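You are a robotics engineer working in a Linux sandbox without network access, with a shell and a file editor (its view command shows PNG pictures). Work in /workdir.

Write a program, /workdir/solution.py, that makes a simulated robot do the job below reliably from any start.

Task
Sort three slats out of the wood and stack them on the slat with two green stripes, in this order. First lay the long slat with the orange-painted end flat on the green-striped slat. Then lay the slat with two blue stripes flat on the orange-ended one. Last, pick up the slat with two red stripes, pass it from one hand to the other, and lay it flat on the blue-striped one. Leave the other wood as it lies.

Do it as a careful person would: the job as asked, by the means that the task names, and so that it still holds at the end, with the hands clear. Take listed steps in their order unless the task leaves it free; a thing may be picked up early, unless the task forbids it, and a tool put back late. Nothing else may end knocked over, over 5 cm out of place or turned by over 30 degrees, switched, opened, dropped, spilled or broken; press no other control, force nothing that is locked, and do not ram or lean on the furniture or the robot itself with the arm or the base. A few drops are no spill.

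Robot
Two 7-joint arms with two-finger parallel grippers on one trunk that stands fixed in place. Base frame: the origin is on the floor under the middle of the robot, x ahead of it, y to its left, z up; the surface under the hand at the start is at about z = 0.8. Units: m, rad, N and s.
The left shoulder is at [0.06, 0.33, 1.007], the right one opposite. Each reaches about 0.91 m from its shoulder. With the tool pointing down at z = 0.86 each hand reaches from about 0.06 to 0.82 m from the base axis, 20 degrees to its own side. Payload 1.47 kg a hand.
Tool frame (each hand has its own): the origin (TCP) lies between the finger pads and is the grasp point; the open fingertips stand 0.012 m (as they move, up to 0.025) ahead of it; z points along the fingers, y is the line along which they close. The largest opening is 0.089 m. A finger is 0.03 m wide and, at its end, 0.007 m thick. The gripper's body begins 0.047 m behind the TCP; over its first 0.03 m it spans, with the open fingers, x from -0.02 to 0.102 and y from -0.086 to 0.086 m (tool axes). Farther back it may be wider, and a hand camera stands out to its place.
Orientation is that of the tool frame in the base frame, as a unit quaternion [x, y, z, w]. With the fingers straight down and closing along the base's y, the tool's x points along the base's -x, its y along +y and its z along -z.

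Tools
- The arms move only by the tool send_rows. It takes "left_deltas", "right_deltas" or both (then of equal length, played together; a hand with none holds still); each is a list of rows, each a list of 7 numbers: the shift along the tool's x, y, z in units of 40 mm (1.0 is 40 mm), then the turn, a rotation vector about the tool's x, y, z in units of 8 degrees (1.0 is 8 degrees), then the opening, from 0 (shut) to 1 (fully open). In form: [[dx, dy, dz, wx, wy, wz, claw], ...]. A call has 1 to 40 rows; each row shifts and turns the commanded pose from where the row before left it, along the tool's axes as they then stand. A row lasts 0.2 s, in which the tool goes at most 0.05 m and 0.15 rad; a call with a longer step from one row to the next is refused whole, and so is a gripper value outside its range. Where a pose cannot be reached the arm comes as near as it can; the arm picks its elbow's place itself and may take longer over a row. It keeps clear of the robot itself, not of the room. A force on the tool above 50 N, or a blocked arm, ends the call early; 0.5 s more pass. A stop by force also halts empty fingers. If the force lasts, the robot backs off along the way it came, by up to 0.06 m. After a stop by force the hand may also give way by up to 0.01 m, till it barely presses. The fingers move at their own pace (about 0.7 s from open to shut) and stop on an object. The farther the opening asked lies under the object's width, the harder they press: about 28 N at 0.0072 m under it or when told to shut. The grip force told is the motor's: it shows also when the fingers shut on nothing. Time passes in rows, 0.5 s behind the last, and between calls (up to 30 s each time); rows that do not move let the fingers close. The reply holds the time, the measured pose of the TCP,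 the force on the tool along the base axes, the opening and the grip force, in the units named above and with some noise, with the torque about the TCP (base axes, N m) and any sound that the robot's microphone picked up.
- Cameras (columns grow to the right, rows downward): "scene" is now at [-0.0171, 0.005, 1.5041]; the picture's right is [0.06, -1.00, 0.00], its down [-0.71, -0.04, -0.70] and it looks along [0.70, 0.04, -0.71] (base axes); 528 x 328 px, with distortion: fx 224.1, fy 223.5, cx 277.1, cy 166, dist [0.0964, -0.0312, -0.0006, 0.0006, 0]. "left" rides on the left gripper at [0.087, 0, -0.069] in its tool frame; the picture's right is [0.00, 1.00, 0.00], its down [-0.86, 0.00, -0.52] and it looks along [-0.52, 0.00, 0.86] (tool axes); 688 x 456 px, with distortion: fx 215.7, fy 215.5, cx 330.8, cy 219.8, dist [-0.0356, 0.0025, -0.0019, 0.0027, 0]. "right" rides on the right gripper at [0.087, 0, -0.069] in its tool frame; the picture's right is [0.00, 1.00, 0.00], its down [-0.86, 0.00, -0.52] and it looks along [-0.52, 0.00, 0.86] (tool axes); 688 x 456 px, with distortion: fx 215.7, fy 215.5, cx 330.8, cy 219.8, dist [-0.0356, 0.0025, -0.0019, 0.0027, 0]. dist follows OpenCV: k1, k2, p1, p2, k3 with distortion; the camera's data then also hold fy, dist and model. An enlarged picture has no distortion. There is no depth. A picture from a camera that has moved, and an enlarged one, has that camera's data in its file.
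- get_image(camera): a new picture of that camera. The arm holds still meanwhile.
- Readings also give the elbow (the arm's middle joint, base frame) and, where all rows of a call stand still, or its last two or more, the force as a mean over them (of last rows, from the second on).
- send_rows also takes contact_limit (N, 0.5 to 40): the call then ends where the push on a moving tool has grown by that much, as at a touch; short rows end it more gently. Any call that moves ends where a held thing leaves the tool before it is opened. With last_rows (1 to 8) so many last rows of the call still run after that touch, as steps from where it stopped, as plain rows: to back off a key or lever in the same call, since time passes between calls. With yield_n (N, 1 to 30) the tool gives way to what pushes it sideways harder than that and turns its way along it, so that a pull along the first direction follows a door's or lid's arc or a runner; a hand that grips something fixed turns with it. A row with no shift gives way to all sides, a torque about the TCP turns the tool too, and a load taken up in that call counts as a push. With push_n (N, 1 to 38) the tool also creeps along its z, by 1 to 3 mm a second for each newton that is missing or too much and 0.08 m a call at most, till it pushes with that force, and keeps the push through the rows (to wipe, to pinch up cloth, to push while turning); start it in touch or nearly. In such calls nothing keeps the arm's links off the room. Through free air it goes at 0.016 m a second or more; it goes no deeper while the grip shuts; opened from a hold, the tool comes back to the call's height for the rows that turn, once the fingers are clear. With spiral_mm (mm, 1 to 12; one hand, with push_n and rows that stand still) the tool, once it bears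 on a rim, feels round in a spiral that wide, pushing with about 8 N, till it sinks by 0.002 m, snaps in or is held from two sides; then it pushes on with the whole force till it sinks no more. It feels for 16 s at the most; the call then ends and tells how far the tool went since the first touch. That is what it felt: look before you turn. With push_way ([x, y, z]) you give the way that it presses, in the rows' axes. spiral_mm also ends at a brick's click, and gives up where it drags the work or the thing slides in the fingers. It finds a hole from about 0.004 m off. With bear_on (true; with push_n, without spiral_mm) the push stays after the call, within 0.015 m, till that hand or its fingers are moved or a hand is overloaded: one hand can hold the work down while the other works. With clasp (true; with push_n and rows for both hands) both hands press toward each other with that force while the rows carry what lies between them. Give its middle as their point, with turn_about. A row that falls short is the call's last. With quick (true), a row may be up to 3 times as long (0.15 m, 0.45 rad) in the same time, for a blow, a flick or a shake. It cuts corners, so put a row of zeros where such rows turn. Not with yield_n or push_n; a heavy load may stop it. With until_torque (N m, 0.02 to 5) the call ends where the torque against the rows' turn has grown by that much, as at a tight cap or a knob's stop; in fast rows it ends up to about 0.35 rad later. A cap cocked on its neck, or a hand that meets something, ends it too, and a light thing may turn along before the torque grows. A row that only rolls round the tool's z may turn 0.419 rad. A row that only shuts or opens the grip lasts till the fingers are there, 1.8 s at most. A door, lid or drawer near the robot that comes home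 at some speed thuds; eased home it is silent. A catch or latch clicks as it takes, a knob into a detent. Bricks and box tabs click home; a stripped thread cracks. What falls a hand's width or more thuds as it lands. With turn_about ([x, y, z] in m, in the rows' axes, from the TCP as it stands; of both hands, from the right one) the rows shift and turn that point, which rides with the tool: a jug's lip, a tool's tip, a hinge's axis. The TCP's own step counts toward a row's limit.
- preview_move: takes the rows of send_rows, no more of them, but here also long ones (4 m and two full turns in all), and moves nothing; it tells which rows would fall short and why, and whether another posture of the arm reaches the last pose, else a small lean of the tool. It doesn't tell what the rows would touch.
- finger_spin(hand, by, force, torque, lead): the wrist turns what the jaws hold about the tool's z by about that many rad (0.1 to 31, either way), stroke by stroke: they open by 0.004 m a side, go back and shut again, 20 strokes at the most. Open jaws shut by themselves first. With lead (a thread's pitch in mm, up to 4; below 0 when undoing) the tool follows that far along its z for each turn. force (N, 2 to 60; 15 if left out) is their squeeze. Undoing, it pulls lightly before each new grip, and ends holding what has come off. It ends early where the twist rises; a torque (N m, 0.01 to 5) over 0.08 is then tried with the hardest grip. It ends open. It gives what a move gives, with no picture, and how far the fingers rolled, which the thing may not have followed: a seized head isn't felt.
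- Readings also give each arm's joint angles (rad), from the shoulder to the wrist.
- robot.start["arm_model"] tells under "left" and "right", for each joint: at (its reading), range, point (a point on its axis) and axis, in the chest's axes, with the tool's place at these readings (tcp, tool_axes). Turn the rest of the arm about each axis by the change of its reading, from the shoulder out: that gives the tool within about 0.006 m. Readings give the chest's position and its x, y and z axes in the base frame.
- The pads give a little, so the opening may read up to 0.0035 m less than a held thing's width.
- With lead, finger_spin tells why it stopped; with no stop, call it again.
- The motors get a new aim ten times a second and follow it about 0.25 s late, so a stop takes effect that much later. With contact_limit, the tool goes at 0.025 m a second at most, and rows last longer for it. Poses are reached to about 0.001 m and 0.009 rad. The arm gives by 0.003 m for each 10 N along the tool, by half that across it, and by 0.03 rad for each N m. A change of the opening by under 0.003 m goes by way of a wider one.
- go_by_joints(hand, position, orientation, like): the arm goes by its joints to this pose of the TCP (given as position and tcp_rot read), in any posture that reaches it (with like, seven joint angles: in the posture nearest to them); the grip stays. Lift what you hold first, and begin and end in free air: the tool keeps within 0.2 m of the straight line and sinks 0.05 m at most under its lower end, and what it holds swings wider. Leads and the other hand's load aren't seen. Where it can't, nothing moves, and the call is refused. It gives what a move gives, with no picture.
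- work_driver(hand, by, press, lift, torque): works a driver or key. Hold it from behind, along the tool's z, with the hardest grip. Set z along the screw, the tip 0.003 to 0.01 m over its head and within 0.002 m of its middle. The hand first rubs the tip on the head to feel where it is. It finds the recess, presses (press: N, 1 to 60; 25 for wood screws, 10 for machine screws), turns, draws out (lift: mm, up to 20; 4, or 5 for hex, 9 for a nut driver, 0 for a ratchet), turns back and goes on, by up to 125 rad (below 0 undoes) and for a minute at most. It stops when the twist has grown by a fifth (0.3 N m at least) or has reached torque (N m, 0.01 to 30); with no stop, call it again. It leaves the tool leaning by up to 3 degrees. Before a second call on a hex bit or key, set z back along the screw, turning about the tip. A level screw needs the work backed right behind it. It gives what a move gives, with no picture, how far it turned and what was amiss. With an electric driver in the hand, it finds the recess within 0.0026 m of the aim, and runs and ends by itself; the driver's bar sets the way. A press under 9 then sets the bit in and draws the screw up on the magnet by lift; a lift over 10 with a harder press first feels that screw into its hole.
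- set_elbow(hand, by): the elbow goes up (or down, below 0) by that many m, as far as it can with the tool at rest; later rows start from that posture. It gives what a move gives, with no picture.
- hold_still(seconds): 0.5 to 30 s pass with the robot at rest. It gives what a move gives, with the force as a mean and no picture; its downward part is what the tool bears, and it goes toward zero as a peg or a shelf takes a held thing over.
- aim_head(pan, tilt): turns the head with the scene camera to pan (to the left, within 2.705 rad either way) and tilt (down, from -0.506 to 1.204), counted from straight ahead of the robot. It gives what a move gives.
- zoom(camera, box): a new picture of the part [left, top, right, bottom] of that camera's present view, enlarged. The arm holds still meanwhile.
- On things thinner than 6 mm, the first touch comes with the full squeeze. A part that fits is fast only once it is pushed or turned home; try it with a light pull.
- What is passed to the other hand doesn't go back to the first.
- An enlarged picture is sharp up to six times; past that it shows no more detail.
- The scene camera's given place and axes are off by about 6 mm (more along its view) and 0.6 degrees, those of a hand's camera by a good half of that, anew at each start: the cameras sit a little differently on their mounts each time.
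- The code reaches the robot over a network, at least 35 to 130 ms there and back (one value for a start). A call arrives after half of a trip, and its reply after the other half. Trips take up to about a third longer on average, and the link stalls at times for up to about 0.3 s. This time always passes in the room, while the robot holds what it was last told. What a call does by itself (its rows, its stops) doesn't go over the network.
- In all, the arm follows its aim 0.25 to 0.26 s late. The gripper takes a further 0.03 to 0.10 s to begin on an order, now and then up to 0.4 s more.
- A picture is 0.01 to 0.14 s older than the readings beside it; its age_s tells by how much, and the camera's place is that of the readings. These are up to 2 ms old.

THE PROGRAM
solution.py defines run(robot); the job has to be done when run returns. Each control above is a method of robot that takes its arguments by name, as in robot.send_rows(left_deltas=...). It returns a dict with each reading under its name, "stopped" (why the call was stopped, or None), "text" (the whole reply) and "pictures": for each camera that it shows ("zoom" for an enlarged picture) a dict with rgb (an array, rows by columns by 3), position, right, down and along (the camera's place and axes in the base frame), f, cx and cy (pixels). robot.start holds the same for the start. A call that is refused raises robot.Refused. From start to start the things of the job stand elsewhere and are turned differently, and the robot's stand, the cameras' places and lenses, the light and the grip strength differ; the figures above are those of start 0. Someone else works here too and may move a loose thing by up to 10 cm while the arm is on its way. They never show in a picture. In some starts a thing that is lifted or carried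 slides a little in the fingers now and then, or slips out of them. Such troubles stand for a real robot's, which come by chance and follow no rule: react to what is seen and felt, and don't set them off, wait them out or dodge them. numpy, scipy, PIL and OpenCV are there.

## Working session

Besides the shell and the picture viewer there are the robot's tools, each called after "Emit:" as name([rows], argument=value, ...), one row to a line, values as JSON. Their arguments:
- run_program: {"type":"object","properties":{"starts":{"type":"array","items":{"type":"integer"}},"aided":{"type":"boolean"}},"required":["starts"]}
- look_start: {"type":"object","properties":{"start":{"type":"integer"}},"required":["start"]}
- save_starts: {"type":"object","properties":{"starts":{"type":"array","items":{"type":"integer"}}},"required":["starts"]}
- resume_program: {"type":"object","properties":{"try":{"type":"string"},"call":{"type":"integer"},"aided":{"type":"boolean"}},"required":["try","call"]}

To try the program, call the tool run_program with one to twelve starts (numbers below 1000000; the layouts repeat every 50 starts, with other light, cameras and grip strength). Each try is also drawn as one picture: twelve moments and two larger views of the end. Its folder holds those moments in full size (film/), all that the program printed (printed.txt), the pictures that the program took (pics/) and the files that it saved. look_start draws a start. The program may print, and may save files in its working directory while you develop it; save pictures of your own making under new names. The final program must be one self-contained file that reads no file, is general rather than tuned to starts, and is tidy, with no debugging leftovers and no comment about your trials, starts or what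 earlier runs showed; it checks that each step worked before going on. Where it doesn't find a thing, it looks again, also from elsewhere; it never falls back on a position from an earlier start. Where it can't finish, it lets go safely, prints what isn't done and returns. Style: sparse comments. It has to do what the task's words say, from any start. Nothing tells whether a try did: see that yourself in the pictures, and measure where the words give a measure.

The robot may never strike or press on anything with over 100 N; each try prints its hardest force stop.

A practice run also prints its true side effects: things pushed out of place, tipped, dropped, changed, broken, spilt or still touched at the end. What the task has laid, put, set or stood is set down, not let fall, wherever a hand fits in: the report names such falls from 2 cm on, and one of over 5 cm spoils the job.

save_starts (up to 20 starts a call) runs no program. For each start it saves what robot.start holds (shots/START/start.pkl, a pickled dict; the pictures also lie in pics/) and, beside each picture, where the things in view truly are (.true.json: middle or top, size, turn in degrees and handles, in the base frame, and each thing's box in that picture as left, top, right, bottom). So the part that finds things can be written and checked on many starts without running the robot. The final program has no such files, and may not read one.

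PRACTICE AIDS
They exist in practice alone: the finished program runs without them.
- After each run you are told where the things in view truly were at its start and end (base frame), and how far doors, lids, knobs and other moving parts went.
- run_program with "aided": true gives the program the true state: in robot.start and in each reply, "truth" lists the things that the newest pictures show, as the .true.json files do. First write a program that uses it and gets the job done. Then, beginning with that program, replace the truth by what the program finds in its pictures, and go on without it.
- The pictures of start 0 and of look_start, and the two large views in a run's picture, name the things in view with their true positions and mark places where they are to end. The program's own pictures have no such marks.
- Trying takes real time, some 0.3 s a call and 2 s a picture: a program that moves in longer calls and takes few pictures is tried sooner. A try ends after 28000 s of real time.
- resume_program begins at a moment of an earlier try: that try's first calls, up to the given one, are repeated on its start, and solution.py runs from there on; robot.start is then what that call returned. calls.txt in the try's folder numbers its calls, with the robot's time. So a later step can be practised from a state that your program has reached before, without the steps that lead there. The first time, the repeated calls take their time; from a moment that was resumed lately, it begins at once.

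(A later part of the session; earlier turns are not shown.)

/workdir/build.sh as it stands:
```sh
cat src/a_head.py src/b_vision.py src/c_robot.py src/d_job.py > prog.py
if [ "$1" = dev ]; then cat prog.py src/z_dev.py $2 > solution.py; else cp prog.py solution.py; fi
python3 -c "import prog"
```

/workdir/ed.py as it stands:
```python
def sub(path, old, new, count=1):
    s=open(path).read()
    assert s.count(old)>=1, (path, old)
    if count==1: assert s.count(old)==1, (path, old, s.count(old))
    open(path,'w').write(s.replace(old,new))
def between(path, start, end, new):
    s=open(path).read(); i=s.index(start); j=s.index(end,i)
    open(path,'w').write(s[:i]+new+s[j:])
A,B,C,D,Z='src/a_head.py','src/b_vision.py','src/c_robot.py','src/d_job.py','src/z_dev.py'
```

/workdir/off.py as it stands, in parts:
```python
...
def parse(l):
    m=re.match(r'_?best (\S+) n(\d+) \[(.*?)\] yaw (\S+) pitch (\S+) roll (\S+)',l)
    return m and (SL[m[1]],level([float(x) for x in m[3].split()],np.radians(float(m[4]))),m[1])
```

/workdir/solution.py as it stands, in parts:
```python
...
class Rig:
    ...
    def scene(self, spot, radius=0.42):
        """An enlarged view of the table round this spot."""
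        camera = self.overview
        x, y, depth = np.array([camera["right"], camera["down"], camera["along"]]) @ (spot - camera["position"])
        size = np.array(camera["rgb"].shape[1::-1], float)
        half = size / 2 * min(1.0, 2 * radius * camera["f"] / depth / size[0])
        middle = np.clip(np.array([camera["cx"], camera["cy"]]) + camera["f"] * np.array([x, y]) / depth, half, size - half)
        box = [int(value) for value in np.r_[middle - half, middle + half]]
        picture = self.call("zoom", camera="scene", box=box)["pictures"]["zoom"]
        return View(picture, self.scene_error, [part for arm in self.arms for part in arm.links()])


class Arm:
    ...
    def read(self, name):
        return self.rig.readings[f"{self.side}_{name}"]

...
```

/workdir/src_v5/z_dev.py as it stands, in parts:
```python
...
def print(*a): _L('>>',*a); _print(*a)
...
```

```bash
cd /workdir && sed -n 860,1210p solution.py
```

```text
    def rests_on_base(self, slat, slack=1.0):
        if slat is GREEN:
            return True
        pose = self.where[slat]
        shift, turn = offsets(self.goal(slat), pose)
        near = (np.abs(shift) < [0.025 * slack, 0.011 * slack, 0.009]).all()
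        return near and abs(turn) < 0.08 * slack and pose.tilt < 0.06

    def align_scene(self, slat):
        """Takes out the head camera's error at the stack, by a slat whose place is known."""
        pose = self.where[slat]
        fit = self.rig.scene(pose.p).track(slat, pose, 0.04, 0.04, turn=0.03, rise=0.02, fixed="rp")
        if fit.shows(slat, expected=True):
            self.rig.scene_error += pose.p - fit.pose.p

    def check_base(self, base):
        """Looks with the head camera whether the top of the stack is still there; else it is to be verified anew."""
        pose = self.where[base]
        view = self.rig.scene(pose.p)
        fit = view.track(base, pose, 0.012, 0.012, turn=0.03, fixed="zrp")
        found = fit.sides >= 0.6 and fit.ends >= 1 and (fit.marked or base is ORANGE)
        if not found:
            fit = view.track(base, pose, 0.12, 0.12, turn=0.6, fixed="zrp")
            found = fit.shows(base)
        shift, turn = offsets(pose, fit.pose)
        if found and (np.linalg.norm(shift) > 0.008 or abs(turn) > 0.035):
            self.where[base] = level(fit.pose.p, fit.pose.yaw)
        if not (self.rests_on_base(base, slack=1.4) and (found or base in self.doubted)):
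            self.doubted.add(base)
            self.stack.remove(base)
            raise Setback(f"the {base.name} may have left its place")

    def gauge(self, arm):
        """Updates how deep and at what angle the slat sits in the fingers."""
        grip = arm.grip
        # A hand that leans far over its camera can be blinded by the slat; then the head has to look.
        view = self.rig.scene(arm.load.p) if grip.lean < -0.4 else arm.look()
        arm.check_load(None)
        guesses = [replace(grip, depth=depth, lean=grip.lean + tip).slat_pose(arm.tool)
                   for depth, tip in product(np.arange(grip.depth + 0.002, 0.0, -0.002), span(0.24, 0.04))]
        deepest = grip.depth + 0.003 + 0.004 * np.linalg.norm(view.position - arm.tool.p)
        for across, fixed in ((0.0, "yrw"), (0.008, "r")):
            fit = view.best(grip.slat, guesses, 0.012, across, fixed)
            seen = grip.measured(arm.tool, fit.pose)
            if fit.sides >= 0.6 and 0.0 < seen.depth < deepest:
                arm.grip = replace(seen, outset=grip.outset)
                return

    # ------------------------------------------------------------ planning

    def arm_for(self, slat):
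        if slat is RED:
            return self.taker if self.passed else self.giver
        pose = self.where[slat]
        busy = [arm for arm in self.rig.arms if not arm.parked and slat in self.placed]
        return min(busy or self.rig.arms, key=lambda arm: np.linalg.norm(pose.p - arm.shoulder))

    def clear_for(self, arm):
        for other in self.rig.arms:
            if other is not arm:
                other.park()

    def to_be_passed(self, slat):
        return slat is RED and not self.passed

    def goal(self, slat):
        base = self.where[BELOW[slat]]
        return level(base.p + UP * THICK, base.yaw)

    def stack_frame(self):
        """On the stack's top, with x to the left along it and y toward the robot."""
        top = self.where[self.stack[-1] if self.stack else GREEN]
        return level(top.p, top.yaw % np.pi)

    def waiting_place(self, slat):
        """Beyond the stack, on the side that the slat comes from; for the hand-over, within both hands' reach."""
        frame, origin = self.stack_frame(), self.origin.get(slat, self.where[slat])
        along = np.clip(offsets(frame, origin)[0][0], -0.12, 0.12)
        place = at_height(frame.local(x=along, y=-max(0.12, 0.45 - frame.p[0])), origin.p[2] + LIFT)
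        if slat is RED:
            taking = self.taking_grip(Grip(slat, 0.0, GIVING_OUTSET, 0.0, GRIP_DEPTH))
            for _ in range(30):
                if not self.taker.reaches(taking.tool(place), 0.09):
                    place = place.local(x=0.01)
        return place

    @staticmethod
    def oriented(arm, grip, pose, start=None):
        """(cost, pose): which way round the hand best brings its slat to this pose."""
        options = []
        for turned in (pose, pose.local(turn=UP * np.pi)):
            tool = grip.tool(turned)
            options.append((arm.effort(tool, start) + (0 if arm.reaches(tool, grip.clearance) else 10), turned))
        return min(options, key=lambda option: option[0])

    def passing_place(self, grip):
        """The waiting place, with the giver's camera pointing away from the taker."""
        place = self.waiting_place(grip.slat)
        return place.local(turn=UP * np.pi) if grip.tool(place).R[1, 0] * self.giver.sign < 0 else place

    def choose_grip(self, arm, slat, aside):
        options = []
        for flip, extra, lean in product((0.0, np.pi), span(0.04, 0.01), span(0.2, 0.1)):
            depth = GRIP_DEPTH - 0.015 * abs(np.sin(lean)) - 0.007 * abs(self.where[slat].R[2, 1])
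            outset = GIVING_OUTSET + (extra + aside) / 2 if self.to_be_passed(slat) else extra + aside
            grip = Grip(slat, flip, outset, lean, depth)
            tool = grip.tool(self.where[slat])
            if arm.reaches(tool, LIFT):
                cost = 15 * abs(extra) + 3 * abs(lean) + arm.effort(tool)
                if self.to_be_passed(slat):
                    cost += arm.effort(grip.tool(self.passing_place(grip)), tool)
                else:
                    cost += self.oriented(arm, grip, self.goal(slat), tool)[0]
                options.append((cost, grip))
        return cheapest(options) if options else None

    @staticmethod
    def taking_grip(given):
        """Back to back with the giver and leaning away from it, so that it comes near the slat's middle."""
        closing = given.lean + TAKING_LEAN
        gap = HAND_GAP + max(0.15 * closing, 0.25 * closing)
        return Grip(given.slat, np.pi - given.flip, gap - given.outset, TAKING_LEAN, TAKING_DEPTH)

    def plan_slide(self, arm, slat, view, urgent, least_gain):
        """The shortest slide over free table that leaves room for the fingers and brings the slat in reach."""
        pose = level(self.where[slat].p, self.where[slat].yaw)
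        cell, nu, nv = 0.002, int(slat.length / 0.004) + 90, 130
        rims, unseen = view.clutter(slat, pose, cell, nu, nv)

        def area(image, length, width):
            return box_mean(image, length / cell, width / cell) * length * width * 1e4

        swept = (area(rims, slat.length + 0.004, slat.width + 0.004) + 0.003 * area(unseen, slat.length, slat.width)
                 + 0.03 * area(rims, slat.length + 0.04, slat.width + 0.02))
        for member in self.stack:
            corners = (member.corners(self.where[member]) - pose.p) @ pose.R[:, :2] / cell + [nu, nv]
            cv2.fillConvexPoly(rims, corners.round().astype(np.int32), 1.0)
        crowded = area(rims, 0.07, OPEN + 0.035) + 0.2 * area(rims, 0.07, OPEN + 0.06)
        grip = Grip(slat, 0.0, 0.0, 0.0, GRIP_DEPTH)
        nearest = min(pose.p[0], self.where[GREEN].p[0])
        options = []
        for heading in np.radians(np.arange(0, 360, 10)):
            way, rubbed = np.array([np.cos(heading), np.sin(heading), 0.0]), 0.0
            for distance in np.arange(0, 0.141, 0.01):
                spot = nv + round(way[1] * distance / cell), nu + round(way[0] * distance / cell)
                shift = pose.R @ way * distance
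                rubbed += swept[spot] if distance else 0.0
                if pose.p[0] + shift[0] >= nearest:
                    beyond = max(0.0, arm.stretch(grip.tool(pose.shifted(shift + UP * LIFT))) - arm.REACH + 0.012)
                    cost = rubbed + (crowded[spot] + 150 * beyond) * (8 if urgent else 2) + 15 * distance
                    options.append((cost + (least_gain if distance else 0.0), shift))
        return cheapest(options)

    # ------------------------------------------------------------ handling

    def lay(self, slat):
        arm = self.arm_for(slat)
        self.pick(arm, slat)
        if self.to_be_passed(slat):
            self.carry(arm, self.passing_place(arm.grip))
        else:
            turned = self.oriented(arm, arm.grip, self.goal(slat))[1]
            self.carry(arm, Pose(self.waiting_place(slat).p, turned.R))
        self.check_base(BELOW[slat])
        if self.to_be_passed(slat):
            self.hand_over(slat)
            arm = self.taker
        self.gauge(arm)
        cost, goal = self.oriented(arm, arm.grip, self.goal(slat))
        if cost >= 10:
            raise Setback(f"the stack is out of the {arm.side} hand's reach with this grip")
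        self.carry(arm, goal.shifted(UP * arm.grip.clearance))
        self.gauge(arm)
        self.placed[slat] = self.set_down(arm, goal)

    def pick(self, arm, slat):
        blocked, missed, slides, outcome = 0, 0, 0, None
        for _ in range(9):
            view = self.inspect(arm, slat)
            pose = self.where[slat]
            grip = self.choose_grip(arm, slat, aside=(0.0, 0.0, -0.04, 0.04)[blocked % 4])
            on_stack = (np.abs(offsets(self.stack_frame(), pose)[0][:2]) < [0.25, 0.035]).all()
            on_table = pose.p[2] < TABLE + 1.6 * THICK
            urgent = grip is None or outcome == "blocked" or abs(pose.R[2, 1]) > 0.4
            if slides < 4 and not on_stack and (on_table or urgent):
                shift = self.plan_slide(arm, slat, view, urgent, least_gain=1.0 + slides)
                if shift.any():
                    slides, outcome = slides + 1, None
                    self.slide(arm, slat, shift)
                    continue
            if grip is None:
                break
            outcome = self.grasp(arm, grip, by_feel=missed >= 2)
            blocked += outcome == "blocked"
            missed += outcome == "missed"
            if outcome == "held" and self.lift(arm):
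                return
        raise Setback(f"the {slat.name} could not be picked up")

    def slide(self, arm, slat, shift):
        """Drags the slat with both open fingertips on its top face."""
        pose = self.where[slat]
        options = []
        for side, lean, along in product((-1, 1), np.arange(0.25, 0.65, 0.05), span(0.1, 0.025)):
            tips = Pose(pose.local(x=along, z=0.015 * np.sin(lean)).p, tool_axes(pose.yaw + side * np.pi / 2))
            tool = tips.local(turn=(0, lean, 0)).local(z=-tip_ahead(OPEN))
            if arm.reaches(tool, 0.04) and arm.reaches(tool.shifted(shift), 0.03):
                options.append((lean + 10 * abs(along) + arm.effort(tool), tool))
        if not options:
            raise Setback(f"the {slat.name} is out of the {arm.side} hand's reach")
        tool = cheapest(options)
        arm.travel(tool.shifted(UP * 0.06))
        margin = 0.016 + 0.025 * np.sin(pose.tilt)
        fit = arm.look().track(slat, pose, 0.015, 0.012, turn=0.03, rise=0.007)
        if fit.sides < 0.4 or not (fit.marked or fit.ends) or np.linalg.norm(fit.pose.p - pose.p) > margin:
            return
        if arm.settle(tool.shifted(UP * margin)) or arm.feel(tool.shifted(-UP * margin)):
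            press = dict(push_n=8, push_way=(arm.tool.R.T @ -UP).tolist())
            arm.send([[0, 0, 0, 0, 0, 0, arm.claw]] * 4, **press)
            arm.move(arm.tool.shifted(shift + 0.006 * unit(shift)), step=0.008, **press)
            self.where[slat] = pose.shifted(shift)
        arm.move(arm.pulled_in(arm.tool.shifted(UP * 0.05)), step=0.02)

    def grasp(self, arm, grip, by_feel):
        slat = grip.slat

        def above(height):
            return grip.tool(self.where[slat].local(z=height))

        arm.travel(above(0.075))
        if not (self.confirm(arm, slat) or by_feel):
            return "missed"
        # The shut fingertips feel for the top face, since the grip is only as deep as the slat is thick.
        touch = GRIP_DEPTH + tip_ahead(0.0) - tip_ahead(slat.width)
        arm.claw = 0.0
        touched = arm.settle(above(touch + 0.011)) or arm.feel(above(touch - 0.011))
        pose = self.where[slat]
        if touched:
            self.where[slat] = pose.local(z=(arm.tool.p - above(touch).p) @ pose.R[:, 2])
        arm.move(above(touch + 0.01), step=0.01)
        arm.set_claw(1.0)
        if not (touched and (self.confirm(arm, slat, keep_height=True) or by_feel)):
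            return "missed"
        if not arm.settle(above(touch + 0.002)):
            arm.feel(above(0.0), limit=4.0, step=0.004)
        short = (arm.tool.p - above(0.0).p) @ pose.R[:, 2]
        if short < 0.004:
            if abs(short) > 0.0012:
                arm.feel(above(0.0), limit=4.0)
            arm.set_claw(0.0)
            if arm.pinches(slat):
                arm.grip = grip.measured(arm.tool, self.where[slat])
                self.origin.setdefault(slat, self.where[slat])
                return "held"
            arm.set_claw(1.0)
        arm.move(arm.pulled_in(above(0.05)), step=0.02)
        return "blocked"

    def lift(self, arm):
        """Lifts the slat clear; lays it back and gives False if it has slid too far in the fingers."""
        grip, lying = arm.grip, arm.load
        height = LIFT + abs(lying.R[2, :2]) @ [grip.slat.length, grip.slat.width] / 2
        arm.move(arm.pulled_in(arm.tool.shifted(UP * height)), step=0.012)
        self.gauge(arm)
        if self.regrips < 4 and (arm.grip.depth < grip.depth - 0.004 or abs(arm.grip.lean - grip.lean) > 0.1):
            print(f"The {grip.slat.name} slid in the fingers; taking a new grip.")
            self.regrips += 1
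            self.set_down(arm, lying)
            return False
        return True

    def carry(self, arm, pose):
        """Brings the held slat to this pose, as low as the stack and the wood round its old place allow."""
        load, slat, frame = arm.load, arm.grip.slat, self.stack_frame()
        height = max(pose.p[2], load.p[2], self.origin[slat].p[2] + LIFT - 0.02)
        ends = [stop.local(x=side * slat.length / 2) for stop in (load, pose) for side in (-1, 1)]
        if max(offsets(frame, end)[0][1] for end in ends) > -0.08:
            height = max(height, frame.p[2] + THICK + arm.grip.clearance)
        way = [at_height(load, height), at_height(pose, min(height, pose.p[2] + 0.02)), pose]
        if np.linalg.norm(pose.p - load.p) > 0.35 and load.p[2] > TABLE + 2 * THICK + LIFT:
            # Off the heap it is first drawn out lengthwise, so that its far end does not sweep over other wood.
            way.insert(1, way[0].local(x=0.12 * np.sign((arm.shoulder - load.p) @ load.R[:, 0])))
        arm.move(*[arm.pulled_in(arm.grip.tool(stop)) for stop in way], step=0.035)

    def hand_over(self, slat):
        giver, taker = self.giver, self.taker
        for attempt in range(3):
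            taker.travel(self.taking_grip(giver.grip).tool(giver.load).local(x=0.03).shifted(UP * 0.085))
            self.gauge(giver)
            grip = self.taking_grip(giver.grip)
            grip = replace(grip, outset=grip.outset + 0.012 * attempt)
            if not taker.settle(grip.tool(giver.load.local(z=0.045))):
                taker.feel(grip.tool(giver.load), limit=3.0, step=0.005)
            if np.linalg.norm(taker.tool.p - grip.tool(giver.load).p) < 0.007:
                taker.set_claw(0.0)
                if taker.pinches(slat):
                    taker.grip = grip.measured(taker.tool, giver.load)
                    break
                taker.release()
            taker.move(taker.pulled_in(taker.tool.local(x=0.02).shifted(UP * 0.06)), step=0.015)
            self.gauge(giver)
        else:
            taker.park()
            raise Setback("the other hand got no hold of the slat")
        giver.release()
        self.passed = True
        print(f"The {slat.name} has passed from the {giver.side} hand to the {taker.side}.")
        giver.move(giver.tool.local(z=-0.035), giver.pulled_in(giver.tool.local(x=0.06, z=-0.08)), step=0.02)
        giver.park()

    def set_down(self, arm, pose, leeway=0.012):
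        """Lowers the slat till it bears, lets go and backs off; gives the pose in which it was let go."""
        grip = arm.grip
        above, below = (grip.tool(pose.shifted(UP * height)) for height in (leeway, -0.03))
        if not (arm.settle(above) or arm.feel(below, limit=5.0)):
            raise Setback(f"nothing bears the {grip.slat.name}")
        self.where[grip.slat] = arm.load
        arm.release()
        arm.move(arm.tool.local(z=-0.03), arm.pulled_in(arm.tool.shifted(UP * 0.07)), step=0.02)
        return self.where[grip.slat]

    def put_down_loads(self):
        """Lays a slat that is still in a hand back where it came from, or else beside the stack."""
        if all(arm.grip for arm in self.rig.arms):
            self.taker.release()
        for arm in self.rig.arms:
            if arm.grip:
                self.clear_for(arm)
                slat = arm.grip.slat
                beside = at_height(self.waiting_place(slat), TABLE + THICK)
                for place in [self.origin[slat]] + [beside.local(x=arm.sign * x) for x in np.arange(0, 0.3, 0.02)]:
                    cost, spot = self.oriented(arm, arm.grip, place)
                    if cost < 10:
                        break
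                self.carry(arm, spot.shifted(UP * LIFT))
                self.set_down(arm, spot, leeway=0.025)


def run(robot):
    job = Job(robot)
    try:
        job.do()
    except Failure as failure:
        print(f"Giving up: {failure}.")
    job.finish()
    for slat in ORDER[1:]:
        if slat not in job.stack:
            print(f"Not done: the {slat.name} is not on the {BELOW[slat].name}.")
```

```bash
cd /workdir && (python3 -m pyflakes solution.py 2>&1 || true) | head; awk 'length>120{print FILENAME": "FNR": "length}' solution.py; grep -n "open(\|truth\|imwrite\|\.save" solution.py; cat s2.sh; ls runs | tail -15; cat runs/021_start78/printed.txt 2>/dev/null | head -40
```

```text
python3.13: No module named pyflakes
solution.py: 477: 124
python3 summ.py $1 | sed -e 's/Trying again: //g; s/#[0-9]* stopped in row [0-9]* ([a-z]* hand): the held thing left the tool[^,]*,//g; s/-striped slat//g; s/-ended slat//g; s/confirm False/cF/g; s/ slipped out of the \([lr]\)[a-z]* hand./ FELL \1/g; s/grasp (.blocked., /blk/g; s/TEST DROP/TD/g' | cut -c1-${2:-900}
020_start67
020_start69
020_start73
021_start100
021_start101
021_start102
021_start103
021_start117
021_start119
021_start74
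021_start75
021_start76
021_start77
021_start78
021_start79
Trying again: the orange-ended slat slipped out of the left hand.
The orange-ended slat lies on the green-striped slat.
Trying again: the blue-striped slat slipped out of the right hand.
Trying again: the blue-striped slat slipped out of the right hand.
Trying again: the blue-striped slat slipped out of the right hand.
Trying again: the blue-striped slat slipped out of the right hand.
The blue-striped slat lies on the orange-ended slat.
Trying again: the red-striped slat slipped out of the right hand.
The red-striped slat has passed from the right hand to the left.
The red-striped slat lies on the blue-striped slat.
```

```bash
cd /workdir && cat x_slip.py; cat lg.sh; grep -n "" runs/021_start78/log.txt | cut -c1-170 | sed -n 1,110p
```

```text
# ---- practice only: open the fingers at a random row of a random carry, to test the recovery
_left={}; _move=Arm.move; _rng=[]; _in=[False]; _carry=Job.carry
def _carrying(self,arm,pose):
    if not _rng:
        _rng.append(np.random.default_rng(int(abs(self.rig.robot.start['right_position'][1])*1e4)+SEED))
        for s,sides in ((ORANGE,('left',)),(BLUE,('right',)),(RED,('right','left'))):
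            for side in sides: _left[s,side]=int(_rng[0].integers(1,{ORANGE:24,BLUE:14,RED:9}[s])) if _rng[0].random()<PROB else 999
    _in[0]=True
    try: _carry(self,arm,pose)
    finally: _in[0]=False
def _moving(self,*poses,step=0.04,**o):
    key=(self.grip.slat,self.side) if self.grip else None
    if _in[0] and key in _left:
        rows=self.rows(poses,step)
        if _left[key]<len(rows):
            n=_left.pop(key); _L('>> TEST DROP',key[0].name,n)
            rows=rows[:n+3]
            for r in rows[n:]: r[6]=1.0
            self.claw=1.0
            self.rig.call('send_rows',**{self.side+'_deltas':rows}); self.rig.call('hold_still',seconds=0.8)
            fallen,slat,self.grip=self.load,self.grip.slat,None
            raise Dropped(slat,fallen,self)
        _left[key]-=len(rows)
    return _move(self,*poses,step=step,**o)
Job.carry=_carrying; Arm.move=_moving
SEED=0; PROB=0.8
#!/bin/sh
# lg.sh RUN FROM TO : condensed log between call numbers
awk -v a=$2 -v b=$3 '/^  #/{n=substr($1,2)+0} n>=a&&n<=b' runs/$1/log.txt | sed -e 's/; the commanded pose.*//' -e 's/stopped in row/row/' -e 's/np.True_/T/;s/np.False_/F/' | grep -v 'get_image\|zoom scene' | cut -c1-170
1:mount_error [-0.0006 -0.002  -0.0038]
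2:mount_error [ 0.0002  0.0024 -0.0066]
3:  #1 right 10.2 37 [0.3008, -0.601, 1.0759] F [-0.1, 0.3, -0.2] op 0.0887 q [-0.2, -0.5, -0.5, 2.1, -0.2, 1.4, 1.0]  
4:      T orange [0.707, 0.343, 0.853] 25.0 2 [0.845, 0.862]
5:      T green- [0.369, -0.189, 0.807] 96.0 0 [0.8, 0.815]
6:      T blue-s [0.714, -0.432, 0.807] -67.0 0 [0.8, 0.815]
7:      T red-st [0.772, -0.391, 0.807] -67.0 0 [0.8, 0.815]
8:  #2 left 13.3 13 [0.2998, 0.6002, 1.0768] F [-0.2, 0.1, -0.1] op 0.089 q [-0.7, -0.4, -0.1, 2.1, -0.0, 1.4, 0.8]  
9:  #3 aim_head 
10:  #4 get_image scene
11:  #5 zoom scene
12:best green- n88 [ 0.3664 -0.1969  0.8153] yaw -83.6 pitch -0.0 roll 0.1 sides 1.00 ends 2 mark 1.00 sc 2.19
13:best green- n585 [0.5668 0.1997 0.8398] yaw -89.2 pitch -0.5 roll -0.5 sides 0.70 ends 1 mark 0.11 sc 1.10
14:best orange n234 [0.7131 0.3399 0.8437] yaw -155.5 pitch 0.5 roll -0.0 sides 1.00 ends 1 mark 0.87 sc 1.73
15:best blue-s n195 [ 0.7042 -0.4311  0.8201] yaw -67.8 pitch 1.6 roll -1.2 sides 1.00 ends 2 mark 1.00 sc 2.14
16:best red-st n230 [ 0.7724 -0.3994  0.8118] yaw -66.8 pitch 0.2 roll -0.3 sides 1.00 ends 1 mark 0.40 sc 1.68
17:  #6 zoom scene
18:  #7 zoom scene
19:best red-st n687 [ 0.7697 -0.3992  0.8146] yaw -67.0 pitch 0.4 roll -0.0 sides 1.00 ends 2 mark 1.00 sc 2.08
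20:  #8 right 28.4 14 [0.3472, -0.1988, 1.0009] F [-0.5, -0.2, -0.8] op 0.0887 q [0.5, -0.6, -0.1, 2.4, -0.0, 1.2, 0.4]  
21:  #9 get_image right
22:best green- n99 [ 0.3688 -0.1892  0.8158] yaw -84.0 pitch -0.0 roll -0.0 sides 1.00 ends 2 mark 1.00 sc 2.20
23:best green- n405 [ 0.3688 -0.1884  0.8158] yaw -83.9 pitch 0.3 roll -0.4 sides 1.00 ends 2 mark 1.00 sc 2.19
24:best green- n513 [ 0.369  -0.1907  0.8157] yaw -84.2 pitch -0.7 roll -0.5 sides 1.00 ends 2 mark 1.00 sc 2.19
25:  #10 zoom scene
26:best green- n9 [ 0.3664 -0.1969  0.8152] yaw -83.6 pitch 0.0 roll 0.0 sides 1.00 ends 2 mark 1.00 sc 2.18
27:align_scene [ 0.0024  0.0077 -0.0002]
28:verify [ 0.3688 -0.1892  0.815 ] yaw -84.0 pitch 0.0 roll 0.0
29:  #11 right 36.8 15 [0.2999, -0.6008, 1.0751] F [0.3, -0.1, -0.8] op 0.0887 q [-0.2, -0.5, -0.5, 2.1, -0.2, 1.4, 1.0]  
30:  #12 left 40.2 13 [0.6889, 0.3373, 1.0911] F [-0.7, 0.1, 0.2] op 0.089 q [-0.2, 0.5, 0.3, 1.0, -0.2, 1.5, 2.1]  
31:  #13 get_image left
32:best orange n117 [0.706  0.3423 0.8621] yaw -155.6 pitch 0.0 roll 0.0 sides 0.84 ends 2 mark 0.00 sc 1.59
33:best orange n441 [0.7087 0.3435 0.862 ] yaw -155.8 pitch 0.7 roll 1.1 sides 0.84 ends 2 mark 0.00 sc 1.59
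34:best orange n399 [0.7069 0.3426 0.8617] yaw -155.7 pitch 0.2 roll 1.2 sides 0.84 ends 2 mark 0.00 sc 1.59
35:choose_grip flip 0 outset 0.0000 lean 0.000 depth 0.0135
36:  #14 left 49.2 13 [0.706, 0.3415, 0.9458] F [-0.6, -0.5, 0.0] op 0.089 q [-0.4, 0.7, 0.6, 1.2, -0.4, 1.3, 0.6]  
37:  #15 set_elbow 50.2 [0.7056, 0.3414, 0.9453] q [-0.3, 0.7, 0.5, 1.2, -0.3, 1.3, 0.6] swivel 0.29 
38:  #16 get_image left
39:best orange n25 [0.7079 0.3441 0.861 ] yaw -155.7 pitch 0.0 roll -0.0 sides 1.00 ends 0 mark 0.00 sc 1.06
40:confirm True
41:  #17 left 53.4 10 [0.7061, 0.3441, 0.8967] F [-0.3, 0.4, 0.3] op 0.0 q [-0.3, 0.7, 0.4, 1.3, -0.3, 1.2, 0.6]  
42:  #18 left 55.7 12 [0.706, 0.343, 0.8849] F [0.0, 0.9, 1.8] op 0.0 q [-0.3, 0.7, 0.4, 1.3, -0.3, 1.2, 0.6] stopped in row 9 (left hand): touch; the commanded pose now 
43:  #19 left 56.6 2 [0.7056, 0.3427, 0.8954] F [0.5, -0.2, -0.1] op 0.0 q [-0.3, 0.7, 0.4, 1.3, -0.3, 1.2, 0.6]  
44:  #20 left 58.2 1 [0.7056, 0.3426, 0.8955] F [0.5, -0.5, -0.1] op 0.0891 q [-0.3, 0.7, 0.4, 1.3, -0.3, 1.2, 0.6]  
45:  #21 get_image left
46:best orange n25 [0.7007 0.3408 0.8612] yaw -155.8 pitch 0.0 roll -0.0 sides 1.00 ends 0 mark 0.00 sc 0.96
47:confirm True
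48:  #22 left 60.2 2 [0.7058, 0.3439, 0.8862] F [-0.8, 0.3, -0.2] op 0.0891 q [-0.3, 0.7, 0.4, 1.3, -0.3, 1.2, 0.6]  
49:  #23 left 61.7 5 [0.7056, 0.3426, 0.869] F [0.1, -0.6, -0.4] op 0.0891 q [-0.3, 0.7, 0.4, 1.3, -0.3, 1.1, 0.6]  
50:  #24 left 63.4 1 [0.7056, 0.3425, 0.8691] F [0.2, -0.4, 0.1] op 0.0557 q [-0.3, 0.7, 0.4, 1.3, -0.3, 1.1, 0.6]  
51:grasp ('held', 'flip 0 outset -0.0003 lean 0.002 depth 0.0133')
52:  #25 left 64.8 4 [0.7054, 0.3418, 0.9084] F [-0.3, -1.1, -3.5] op 0.0557 q [-0.3, 0.7, 0.4, 1.3, -0.3, 1.2, 0.6]  
53:      T orange [0.707, 0.343, 0.893] 24.0 2 [0.884, 0.901]
54:  #26 get_image left
55:best orange n104 [0.7048 0.3417 0.8988] yaw -155.8 pitch -1.3 roll -0.2 sides 0.70 ends 0 mark 0.00 sc 0.70
56:gauge (True, 'flip 0 outset -0.0003 lean -0.023 depth 0.0122', 'dz -1.7 tilt 1.4/2 N23')
57:>> TEST DROP orange-ended slat 3
58:  #27 left 67.4 6 [0.5896, 0.2746, 0.9116] F [-0.8, 1.1, -0.2] op 0.0888 q [-0.4, 0.3, 0.5, 1.9, -0.2, 1.0, 0.5]  
59:      T orange [0.657, 0.318, 0.853] 24.0 2 [0.844, 0.862]
60:  #28 hold_still 
61:>> Trying again: the orange-ended slat slipped out of the left hand.
62:  #29 left 72.3 15 [0.3002, 0.6013, 1.0759] F [0.6, 0.3, 0.4] op 0.0888 q [-0.9, -0.4, 0.0, 2.1, 0.0, 1.4, 0.8]  
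63:  #30 go_by_joints 73.7 [0.3, 0.6013, 1.076] q [-0.4, -0.4, -0.3, 2.1, -0.1, 1.4, 0.9] swivel 0.18 
64:  #31 zoom scene
65:best orange n584 [0.6612 0.3211 0.8602] yaw -155.9 pitch -2.1 roll 0.2 sides 0.89 ends 2 mark 0.83 sc 2.01
66:  #32 left 80.3 13 [0.6608, 0.3185, 1.1088] F [-0.1, -0.4, 0.1] op 0.0888 q [-0.0, 0.5, 0.1, 0.9, -0.1, 1.7, 2.0]  
67:  #33 get_image left
68:best orange n117 [0.6558 0.318  0.8617] yaw -156.1 pitch -0.0 roll 0.0 sides 0.89 ends 2 mark 0.00 sc 1.51
69:best orange n441 [0.6558 0.318  0.8615] yaw -156.1 pitch -0.0 roll 1.1 sides 1.00 ends 2 mark 0.00 sc 1.54
70:best orange n399 [0.6558 0.318  0.8615] yaw -156.1 pitch -0.0 roll 1.1 sides 1.00 ends 2 mark 0.00 sc 1.54
71:choose_grip flip 0 outset 0.0000 lean 0.000 depth 0.0135
72:  #34 left 90.2 13 [0.6565, 0.3177, 0.9449] F [0.8, 1.2, -0.4] op 0.0888 q [-0.2, 0.5, 0.3, 1.5, -0.1, 1.2, 0.5]  
73:  #35 get_image left
74:best orange n25 [0.6578 0.3195 0.8609] yaw -156.2 pitch 0.0 roll -0.0 sides 1.00 ends 0 mark 0.00 sc 1.07
75:confirm True
76:  #36 left 93.5 10 [0.6555, 0.3176, 0.8952] F [-0.1, 0.3, -0.8] op 0.0 q [-0.2, 0.5, 0.3, 1.6, -0.2, 1.1, 0.5]  
77:  #37 left 95.6 11 [0.6554, 0.3183, 0.8849] F [-0.1, -0.8, 1.2] op 0.0 q [-0.2, 0.5, 0.3, 1.6, -0.2, 1.1, 0.5] stopped in row 8 (left hand): touch; the commanded pose 
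78:  #38 left 96.6 2 [0.6552, 0.3187, 0.8953] F [0.0, -0.5, 0.1] op 0.0 q [-0.2, 0.5, 0.3, 1.6, -0.1, 1.1, 0.5]  
79:  #39 left 98.0 1 [0.6552, 0.3187, 0.8951] F [-0.4, -0.6, 0.0] op 0.0885 q [-0.2, 0.5, 0.3, 1.6, -0.1, 1.1, 0.5]  
80:  #40 get_image left
81:best orange n25 [0.6607 0.3204 0.8613] yaw -156.1 pitch 0.0 roll -0.0 sides 1.00 ends 0 mark 0.00 sc 0.97
82:confirm True
83:  #41 left 99.9 2 [0.656, 0.3183, 0.8867] F [0.1, -0.5, -0.2] op 0.0885 q [-0.2, 0.5, 0.3, 1.6, -0.2, 1.0, 0.5]  
84:  #42 left 101.5 5 [0.656, 0.3187, 0.8686] F [0.5, 0.2, -0.7] op 0.0885 q [-0.2, 0.5, 0.3, 1.6, -0.2, 1.0, 0.5]  
85:  #43 left 103.1 1 [0.6557, 0.3185, 0.8686] F [0.5, 0.8, 0.6] op 0.056 q [-0.2, 0.5, 0.3, 1.6, -0.2, 1.0, 0.5]  
86:      T orange [0.656, 0.319, 0.853] 24.0 2 [0.844, 0.862]
87:grasp ('held', 'flip 0 outset 0.0001 lean -0.002 depth 0.0138')
88:  #44 left 104.5 4 [0.6558, 0.318, 0.9095] F [0.0, 0.2, -2.3] op 0.0552 q [-0.2, 0.5, 0.3, 1.6, -0.1, 1.1, 0.5]  
89:      T orange [0.656, 0.318, 0.89] 24.0 0 [0.883, 0.898]
90:  #45 get_image left
91:      T orange [0.657, 0.318, 0.89] 24.0 0 [0.883, 0.898]
92:best orange n104 [0.655  0.3177 0.9   ] yaw -156.0 pitch 0.6 roll 0.1 sides 0.44 ends 0 mark 0.00 sc 0.61
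93:best orange n104 [0.6547 0.3172 0.9027] yaw -157.5 pitch -3.5 roll -0.0 sides 0.92 ends 0 mark 0.00 sc 0.77
94:gauge (True, 'flip 0 outset 0.0001 lean -0.064 depth 0.0150', 'dz 5.2 tilt 3.5/0 N22')
95:  #46 left 111.8 25 [0.4759, -0.0577, 0.9051] F [0.5, -0.3, -2.1] op 0.0552 q [0.2, 0.5, 0.7, 1.6, -0.4, 1.2, -0.5]  
96:      T orange [0.476, -0.057, 0.886] -84.0 4 [0.86, 0.912]
97:  #47 zoom scene
98:best green- n3 [ 0.3687 -0.1892  0.815 ] yaw -83.6 pitch 0.0 roll 0.0 sides 1.00 ends 2 mark 1.00 sc 2.18
99:check_base [ 0.3688 -0.1892  0.815 ] yaw -84.0 pitch 0.0 roll 0.0
100:  #48 get_image left
101:best orange n117 [ 0.4758 -0.0571  0.8934] yaw 96.0 pitch 4.8 roll -0.1 sides 0.36 ends 0 mark 0.00 sc 0.60
102:best orange n117 [ 0.4754 -0.0567  0.8947] yaw 95.6 pitch 3.7 roll -0.1 sides 0.90 ends 0 mark 0.00 sc 0.77
103:gauge (True, 'flip 0 outset 0.0001 lean -0.004 depth 0.0114', 'dz 1.3 tilt 3.7/4 N22')
104:  #49 left 116.1 7 [0.3669, -0.191, 0.8654] F [0.0, -0.3, -1.8] op 0.0552 q [0.5, 0.7, 0.7, 1.6, -0.5, 1.1, -0.2]  
105:      T orange [0.367, -0.192, 0.846] -84.0 0 [0.839, 0.854]
106:  #50 get_image left
107:best orange n91 [ 0.3667 -0.1899  0.8549] yaw 95.9 pitch -0.2 roll 0.1 sides 1.00 ends 0 mark 0.00 sc 0.88
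108:gauge (True, 'flip 0 outset 0.0001 lean -0.008 depth 0.0113', 'dz 1.4 tilt 0.2/0 N22')
109:  #51 left 118.2 3 [0.3692, -0.1886, 0.8527] F [0.3, -0.2, -3.4] op 0.0552 q [0.5, 0.7, 0.7, 1.6, -0.5, 1.1, -0.2]  
110:      T orange [0.369, -0.189, 0.834] -84.0 0 [0.824, 0.843]
```

```bash
cd /workdir && grep -n "TEST DROP\|Trying again\|left the tool\|gauge\|grasp (\|choose_grip" runs/021_start78/log.txt | cut -c1-190 | sed -n 8,70p; sh s2.sh 021 500
```

```text
94:gauge (True, 'flip 0 outset 0.0001 lean -0.064 depth 0.0150', 'dz 5.2 tilt 3.5/0 N22')
103:gauge (True, 'flip 0 outset 0.0001 lean -0.004 depth 0.0114', 'dz 1.3 tilt 3.7/4 N22')
108:gauge (True, 'flip 0 outset 0.0001 lean -0.008 depth 0.0113', 'dz 1.4 tilt 0.2/0 N22')
134:choose_grip flip 3 outset 0.0000 lean 0.000 depth 0.0135
152:choose_grip flip 3 outset 0.0000 lean 0.000 depth 0.0135
169:grasp ('held', 'flip 3 outset 0.0005 lean 0.006 depth 0.0142')
175:gauge (True, 'flip 3 outset 0.0005 lean -0.002 depth 0.0134', 'dz -0.2 tilt 0.4/0 N24')
176:  #82 right 187.6 9 [0.5416, -0.3304, 0.8629] F [-0.2, 1.5, 0.5] op 0.0 q [0.6, 0.2, -0.6, 2.2, 0.2, 0.8, 1.3] stopped in row 8 (right hand): the held thing left the tool; the comma 
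179:>> Trying again: the blue-striped slat slipped out of the right hand.
189:choose_grip flip 3 outset 0.0000 lean 0.000 depth 0.0135
206:grasp ('held', 'flip 3 outset 0.0004 lean 0.002 depth 0.0138')
211:gauge (True, 'flip 3 outset 0.0004 lean -0.008 depth 0.0124', 'dz -1.8 tilt 0.5/0 N23')
212:>> TEST DROP blue-striped slat 4
216:>> Trying again: the blue-striped slat slipped out of the right hand.
225:choose_grip flip 0 outset 0.0000 lean 0.000 depth 0.0135
242:grasp ('held', 'flip 0 outset -0.0001 lean 0.001 depth 0.0134')
243:  #117 right 256.5 4 [0.5623, -0.3526, 0.8634] F [0.2, 0.8, -0.9] op 0.0 q [-0.0, 0.2, -0.0, 2.1, 0.0, 0.8, -1.8] stopped in row 4 (right hand): the held thing left the tool; the comma 
246:>> Trying again: the blue-striped slat slipped out of the right hand.
255:choose_grip flip 3 outset 0.0000 lean 0.000 depth 0.0135
271:grasp ('held', 'flip 3 outset 0.0007 lean 0.003 depth 0.0130')
276:gauge (True, 'flip 3 outset 0.0007 lean -0.003 depth 0.0125', 'dz -0.2 tilt 0.4/0 N23')
277:  #135 right 293.4 5 [0.5018, -0.2979, 0.8629] F [0.3, 0.2, 0.5] op 0.0001 q [0.0, 0.1, 0.1, 2.3, -0.0, 0.8, 1.5] stopped in row 5 (right hand): the held thing left the tool; the comma 
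280:>> Trying again: the blue-striped slat slipped out of the right hand.
289:choose_grip flip 0 outset 0.0000 lean 0.000 depth 0.0135
305:grasp ('held', 'flip 0 outset -0.0001 lean 0.002 depth 0.0142')
310:gauge (True, 'flip 0 outset -0.0001 lean -0.005 depth 0.0134', 'dz -0.2 tilt 0.6/0 N23')
319:gauge (True, 'flip 0 outset -0.0001 lean -0.004 depth 0.0141', 'dz -0.5 tilt 0.3/1 N23')
324:gauge (True, 'flip 0 outset -0.0001 lean -0.005 depth 0.0135', 'dz -0.5 tilt 0.4/0 N23')
349:choose_grip flip 3 outset 0.0200 lean 0.100 depth 0.0120
366:choose_grip flip 3 outset 0.0200 lean 0.000 depth 0.0135
383:grasp ('held', 'flip 3 outset 0.0190 lean -0.002 depth 0.0138')
388:gauge (True, 'flip 3 outset 0.0190 lean -0.005 depth 0.0140', 'dz 0.2 tilt 0.3/0 N23')
389:>> TEST DROP red-striped slat 2
393:>> Trying again: the red-striped slat slipped out of the right hand.
402:choose_grip flip 3 outset 0.0200 lean 0.000 depth 0.0135
419:grasp ('held', 'flip 3 outset 0.0191 lean -0.007 depth 0.0129')
424:gauge (True, 'flip 3 outset 0.0191 lean 0.002 depth 0.0133', 'dz 1.2 tilt 0.4/0 N23')
435:gauge (True, 'flip 3 outset 0.0191 lean -0.015 depth 0.0136', 'dz 0.8 tilt 0.9/0 N22')
446:gauge (True, 'flip 0 outset 0.0519 lean -0.442 depth 0.0224', 'dz 1.5 tilt 1.1/0 N23')
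451:gauge (True, 'flip 0 outset 0.0519 lean -0.456 depth 0.0207', 'dz -0.4 tilt 0.9/1 N23')
021_start74 qmax [0.7 0.9 0.5 2.7] elb 5 | #25 TD orange 2, #28 the orange FELL l, d7.3, drag40, #83 TD blue 0, #86 the blue FELL r, drag40, #139 TD red 1, #141 the red FELL r
021_start75 qmax [0.8 1.  0.8 2.8] elb 5 | #24 TD orange 2, #26 the orange FELL l, drag40, #78 TD blue 8, #80 the blue FELL r, drag40, #133 TD red 2, #135 the red FELL r, #163 TD red 7, #166 the red FELL l
021_start76 qmax [0.8 0.9 0.5 2.6] elb 7 | drag40, #59 TD blue 5, #61 the blue FELL r, d2.9, drag40, #116 TD red 2, #118 the red FELL r, #148 TD red 6, #151 the red FELL l
021_start77 qmax [1.  0.8 0.5 2.7] elb 7 | #22 TD orange 12, #24 the orange FELL l, drag50, drag40, #113 TD red 5, #115 the red FELL r, #144 TD red 4, #146 the red FELL l, drag30, drag20
021_start78 qmax [0.9 0.8 0.5 2.7] elb 2 | #25 TD orange 3, #27 the orange FELL l, drag40,  #82 the blue FELL r, #99 TD blue 4, #101 the blue FELL r,  #117 the blue FELL r,  #135 the blue FELL r, drag40, #186 TD red 2, #188 the red FELL r
021_start79 qmax [0.8 0.8 0.5 2.4] elb 5 | #27 TD orange 3, #30 the orange FELL l, d9.6, d9.1, d9.1, drag40, #83 TD blue 8, #85 the blue FELL r, drag70, #138 TD red 1, #140 the red FELL r, d10.4
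021_start100 qmax [0.9 0.8 0.5 2.5] elb 7 | d8.6, #25 TD orange 3, #28 the orange FELL l, d9.1, drag40, #82 TD blue 0, #85 the blue FELL r, drag40, #138 TD red 1, #140 the red FELL r, d8.8, #168 TD red 4, #171 the red FELL l, drag50, drag10
021_start101 qmax [0.9 0.8 0.6 2.6] elb 9 | #24 TD orange 1, #26 the orange FELL l,  #42 the orange FELL l, d6.7, #59 The orange slid in the fingers; taking a new grip., d9.0, d5.8, drag40, #113 TD blue 6, #115 the blue FELL r, drag40, #179 TD red 5, #182 the red FELL l, drag30, drag30,  #218 the red FELL l, drag40, drag40, drag40, drag40, d7.1, d6.9, d0.9
021_start102 qmax [0.9 0.8 0.5 2.8] elb 9 | #26 TD orange 9, #28 the orange FELL l, drag40, #84 TD blue 6, #86 the blue FELL r, drag70, #153 TD red 2, #156 the red FELL l, drag20
021_start103 qmax [1.3 0.8 0.5 2.8] elb 7 | #24 TD orange 6, #26 the orange FELL l, drag50, #82 TD blue 4, #84 the blue FELL r, drag70, #137 TD red 2, #139 the red FELL r, #166 TD red 4, #169 the red FELL l, drag40,  #196 the red FELL l, d7.1
021_start117 qmax [1.  0.7 0.6 2.4] elb 7 | #24 TD orange 2, #26 the orange FELL l,  #45 the orange FELL l, drag40, drag70, #137 TD red 2, #139 the red FELL r, #167 TD red 1, #170 the red FELL l, drag30
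021_start119 qmax [2.7 2.6 0.6 2.6] elb 11 |  #23 the orange FELL l, d10.3, d10.3, drag50, d7.2, #76 The blue slid in the fingers; taking a new grip., #94 TD blue 3, #96 the blue FELL r, d8.2, drag40, #151 TD red 4, #153 the red FELL r, #181 TD red 2, #183 the red FELL l, drag30, drag10
```

```bash
cd /workdir && python3 - <<'E'
from ed import *
sub(C,'''        middle = np.clip(np.array([camera["cx"], camera["cy"]]) + camera["f"] * np.array([x, y]) / depth, half, size - half)
''','''        pixel = np.array([camera["cx"], camera["cy"]]) + camera["f"] * np.array([x, y]) / depth
        middle = np.clip(pixel, half, size - half)
''')
E
sh build.sh && python3 - <<'E'
import ast,re,collections
src=open('/workdir/solution.py').read()
t=ast.parse(src)
names=set()
for n in ast.walk(t):
    if isinstance(n,(ast.FunctionDef,ast.ClassDef)): names.add(n.name)
    if isinstance(n,ast.Name) and isinstance(n.ctx,ast.Store): names.add(n.id)
    if isinstance(n,ast.Attribute) and isinstance(n.ctx,ast.Store): names.add(n.attr)
    if isinstance(n,ast.alias): names.add(n.asname or n.name)
    if isinstance(n,ast.arg): names.add(n.arg)
for k in sorted(names):
    if len(re.findall(r'\b'+re.escape(k)+r'\b',src))<2: print('once:',k)
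for f in ast.walk(t):
    if isinstance(f,ast.FunctionDef):
        st={n.id for n in ast.walk(f) if isinstance(n,ast.Name) and isinstance(n.ctx,ast.Store)}|{a.arg for a in f.args.args}
        ld={n.id for n in ast.walk(f) if isinstance(n,ast.Name) and isinstance(n.ctx,ast.Load)}
        u=st-ld-{'_','self'}
        if u: print(f.name,u)
print(max(len(l) for l in src.splitlines()))
E
cp -r src src_v6; md5sum solution.py
```

```text
once: __matmul__
120
dfcc2cea6782bf6b4cffc921db97e12c  solution.py
```

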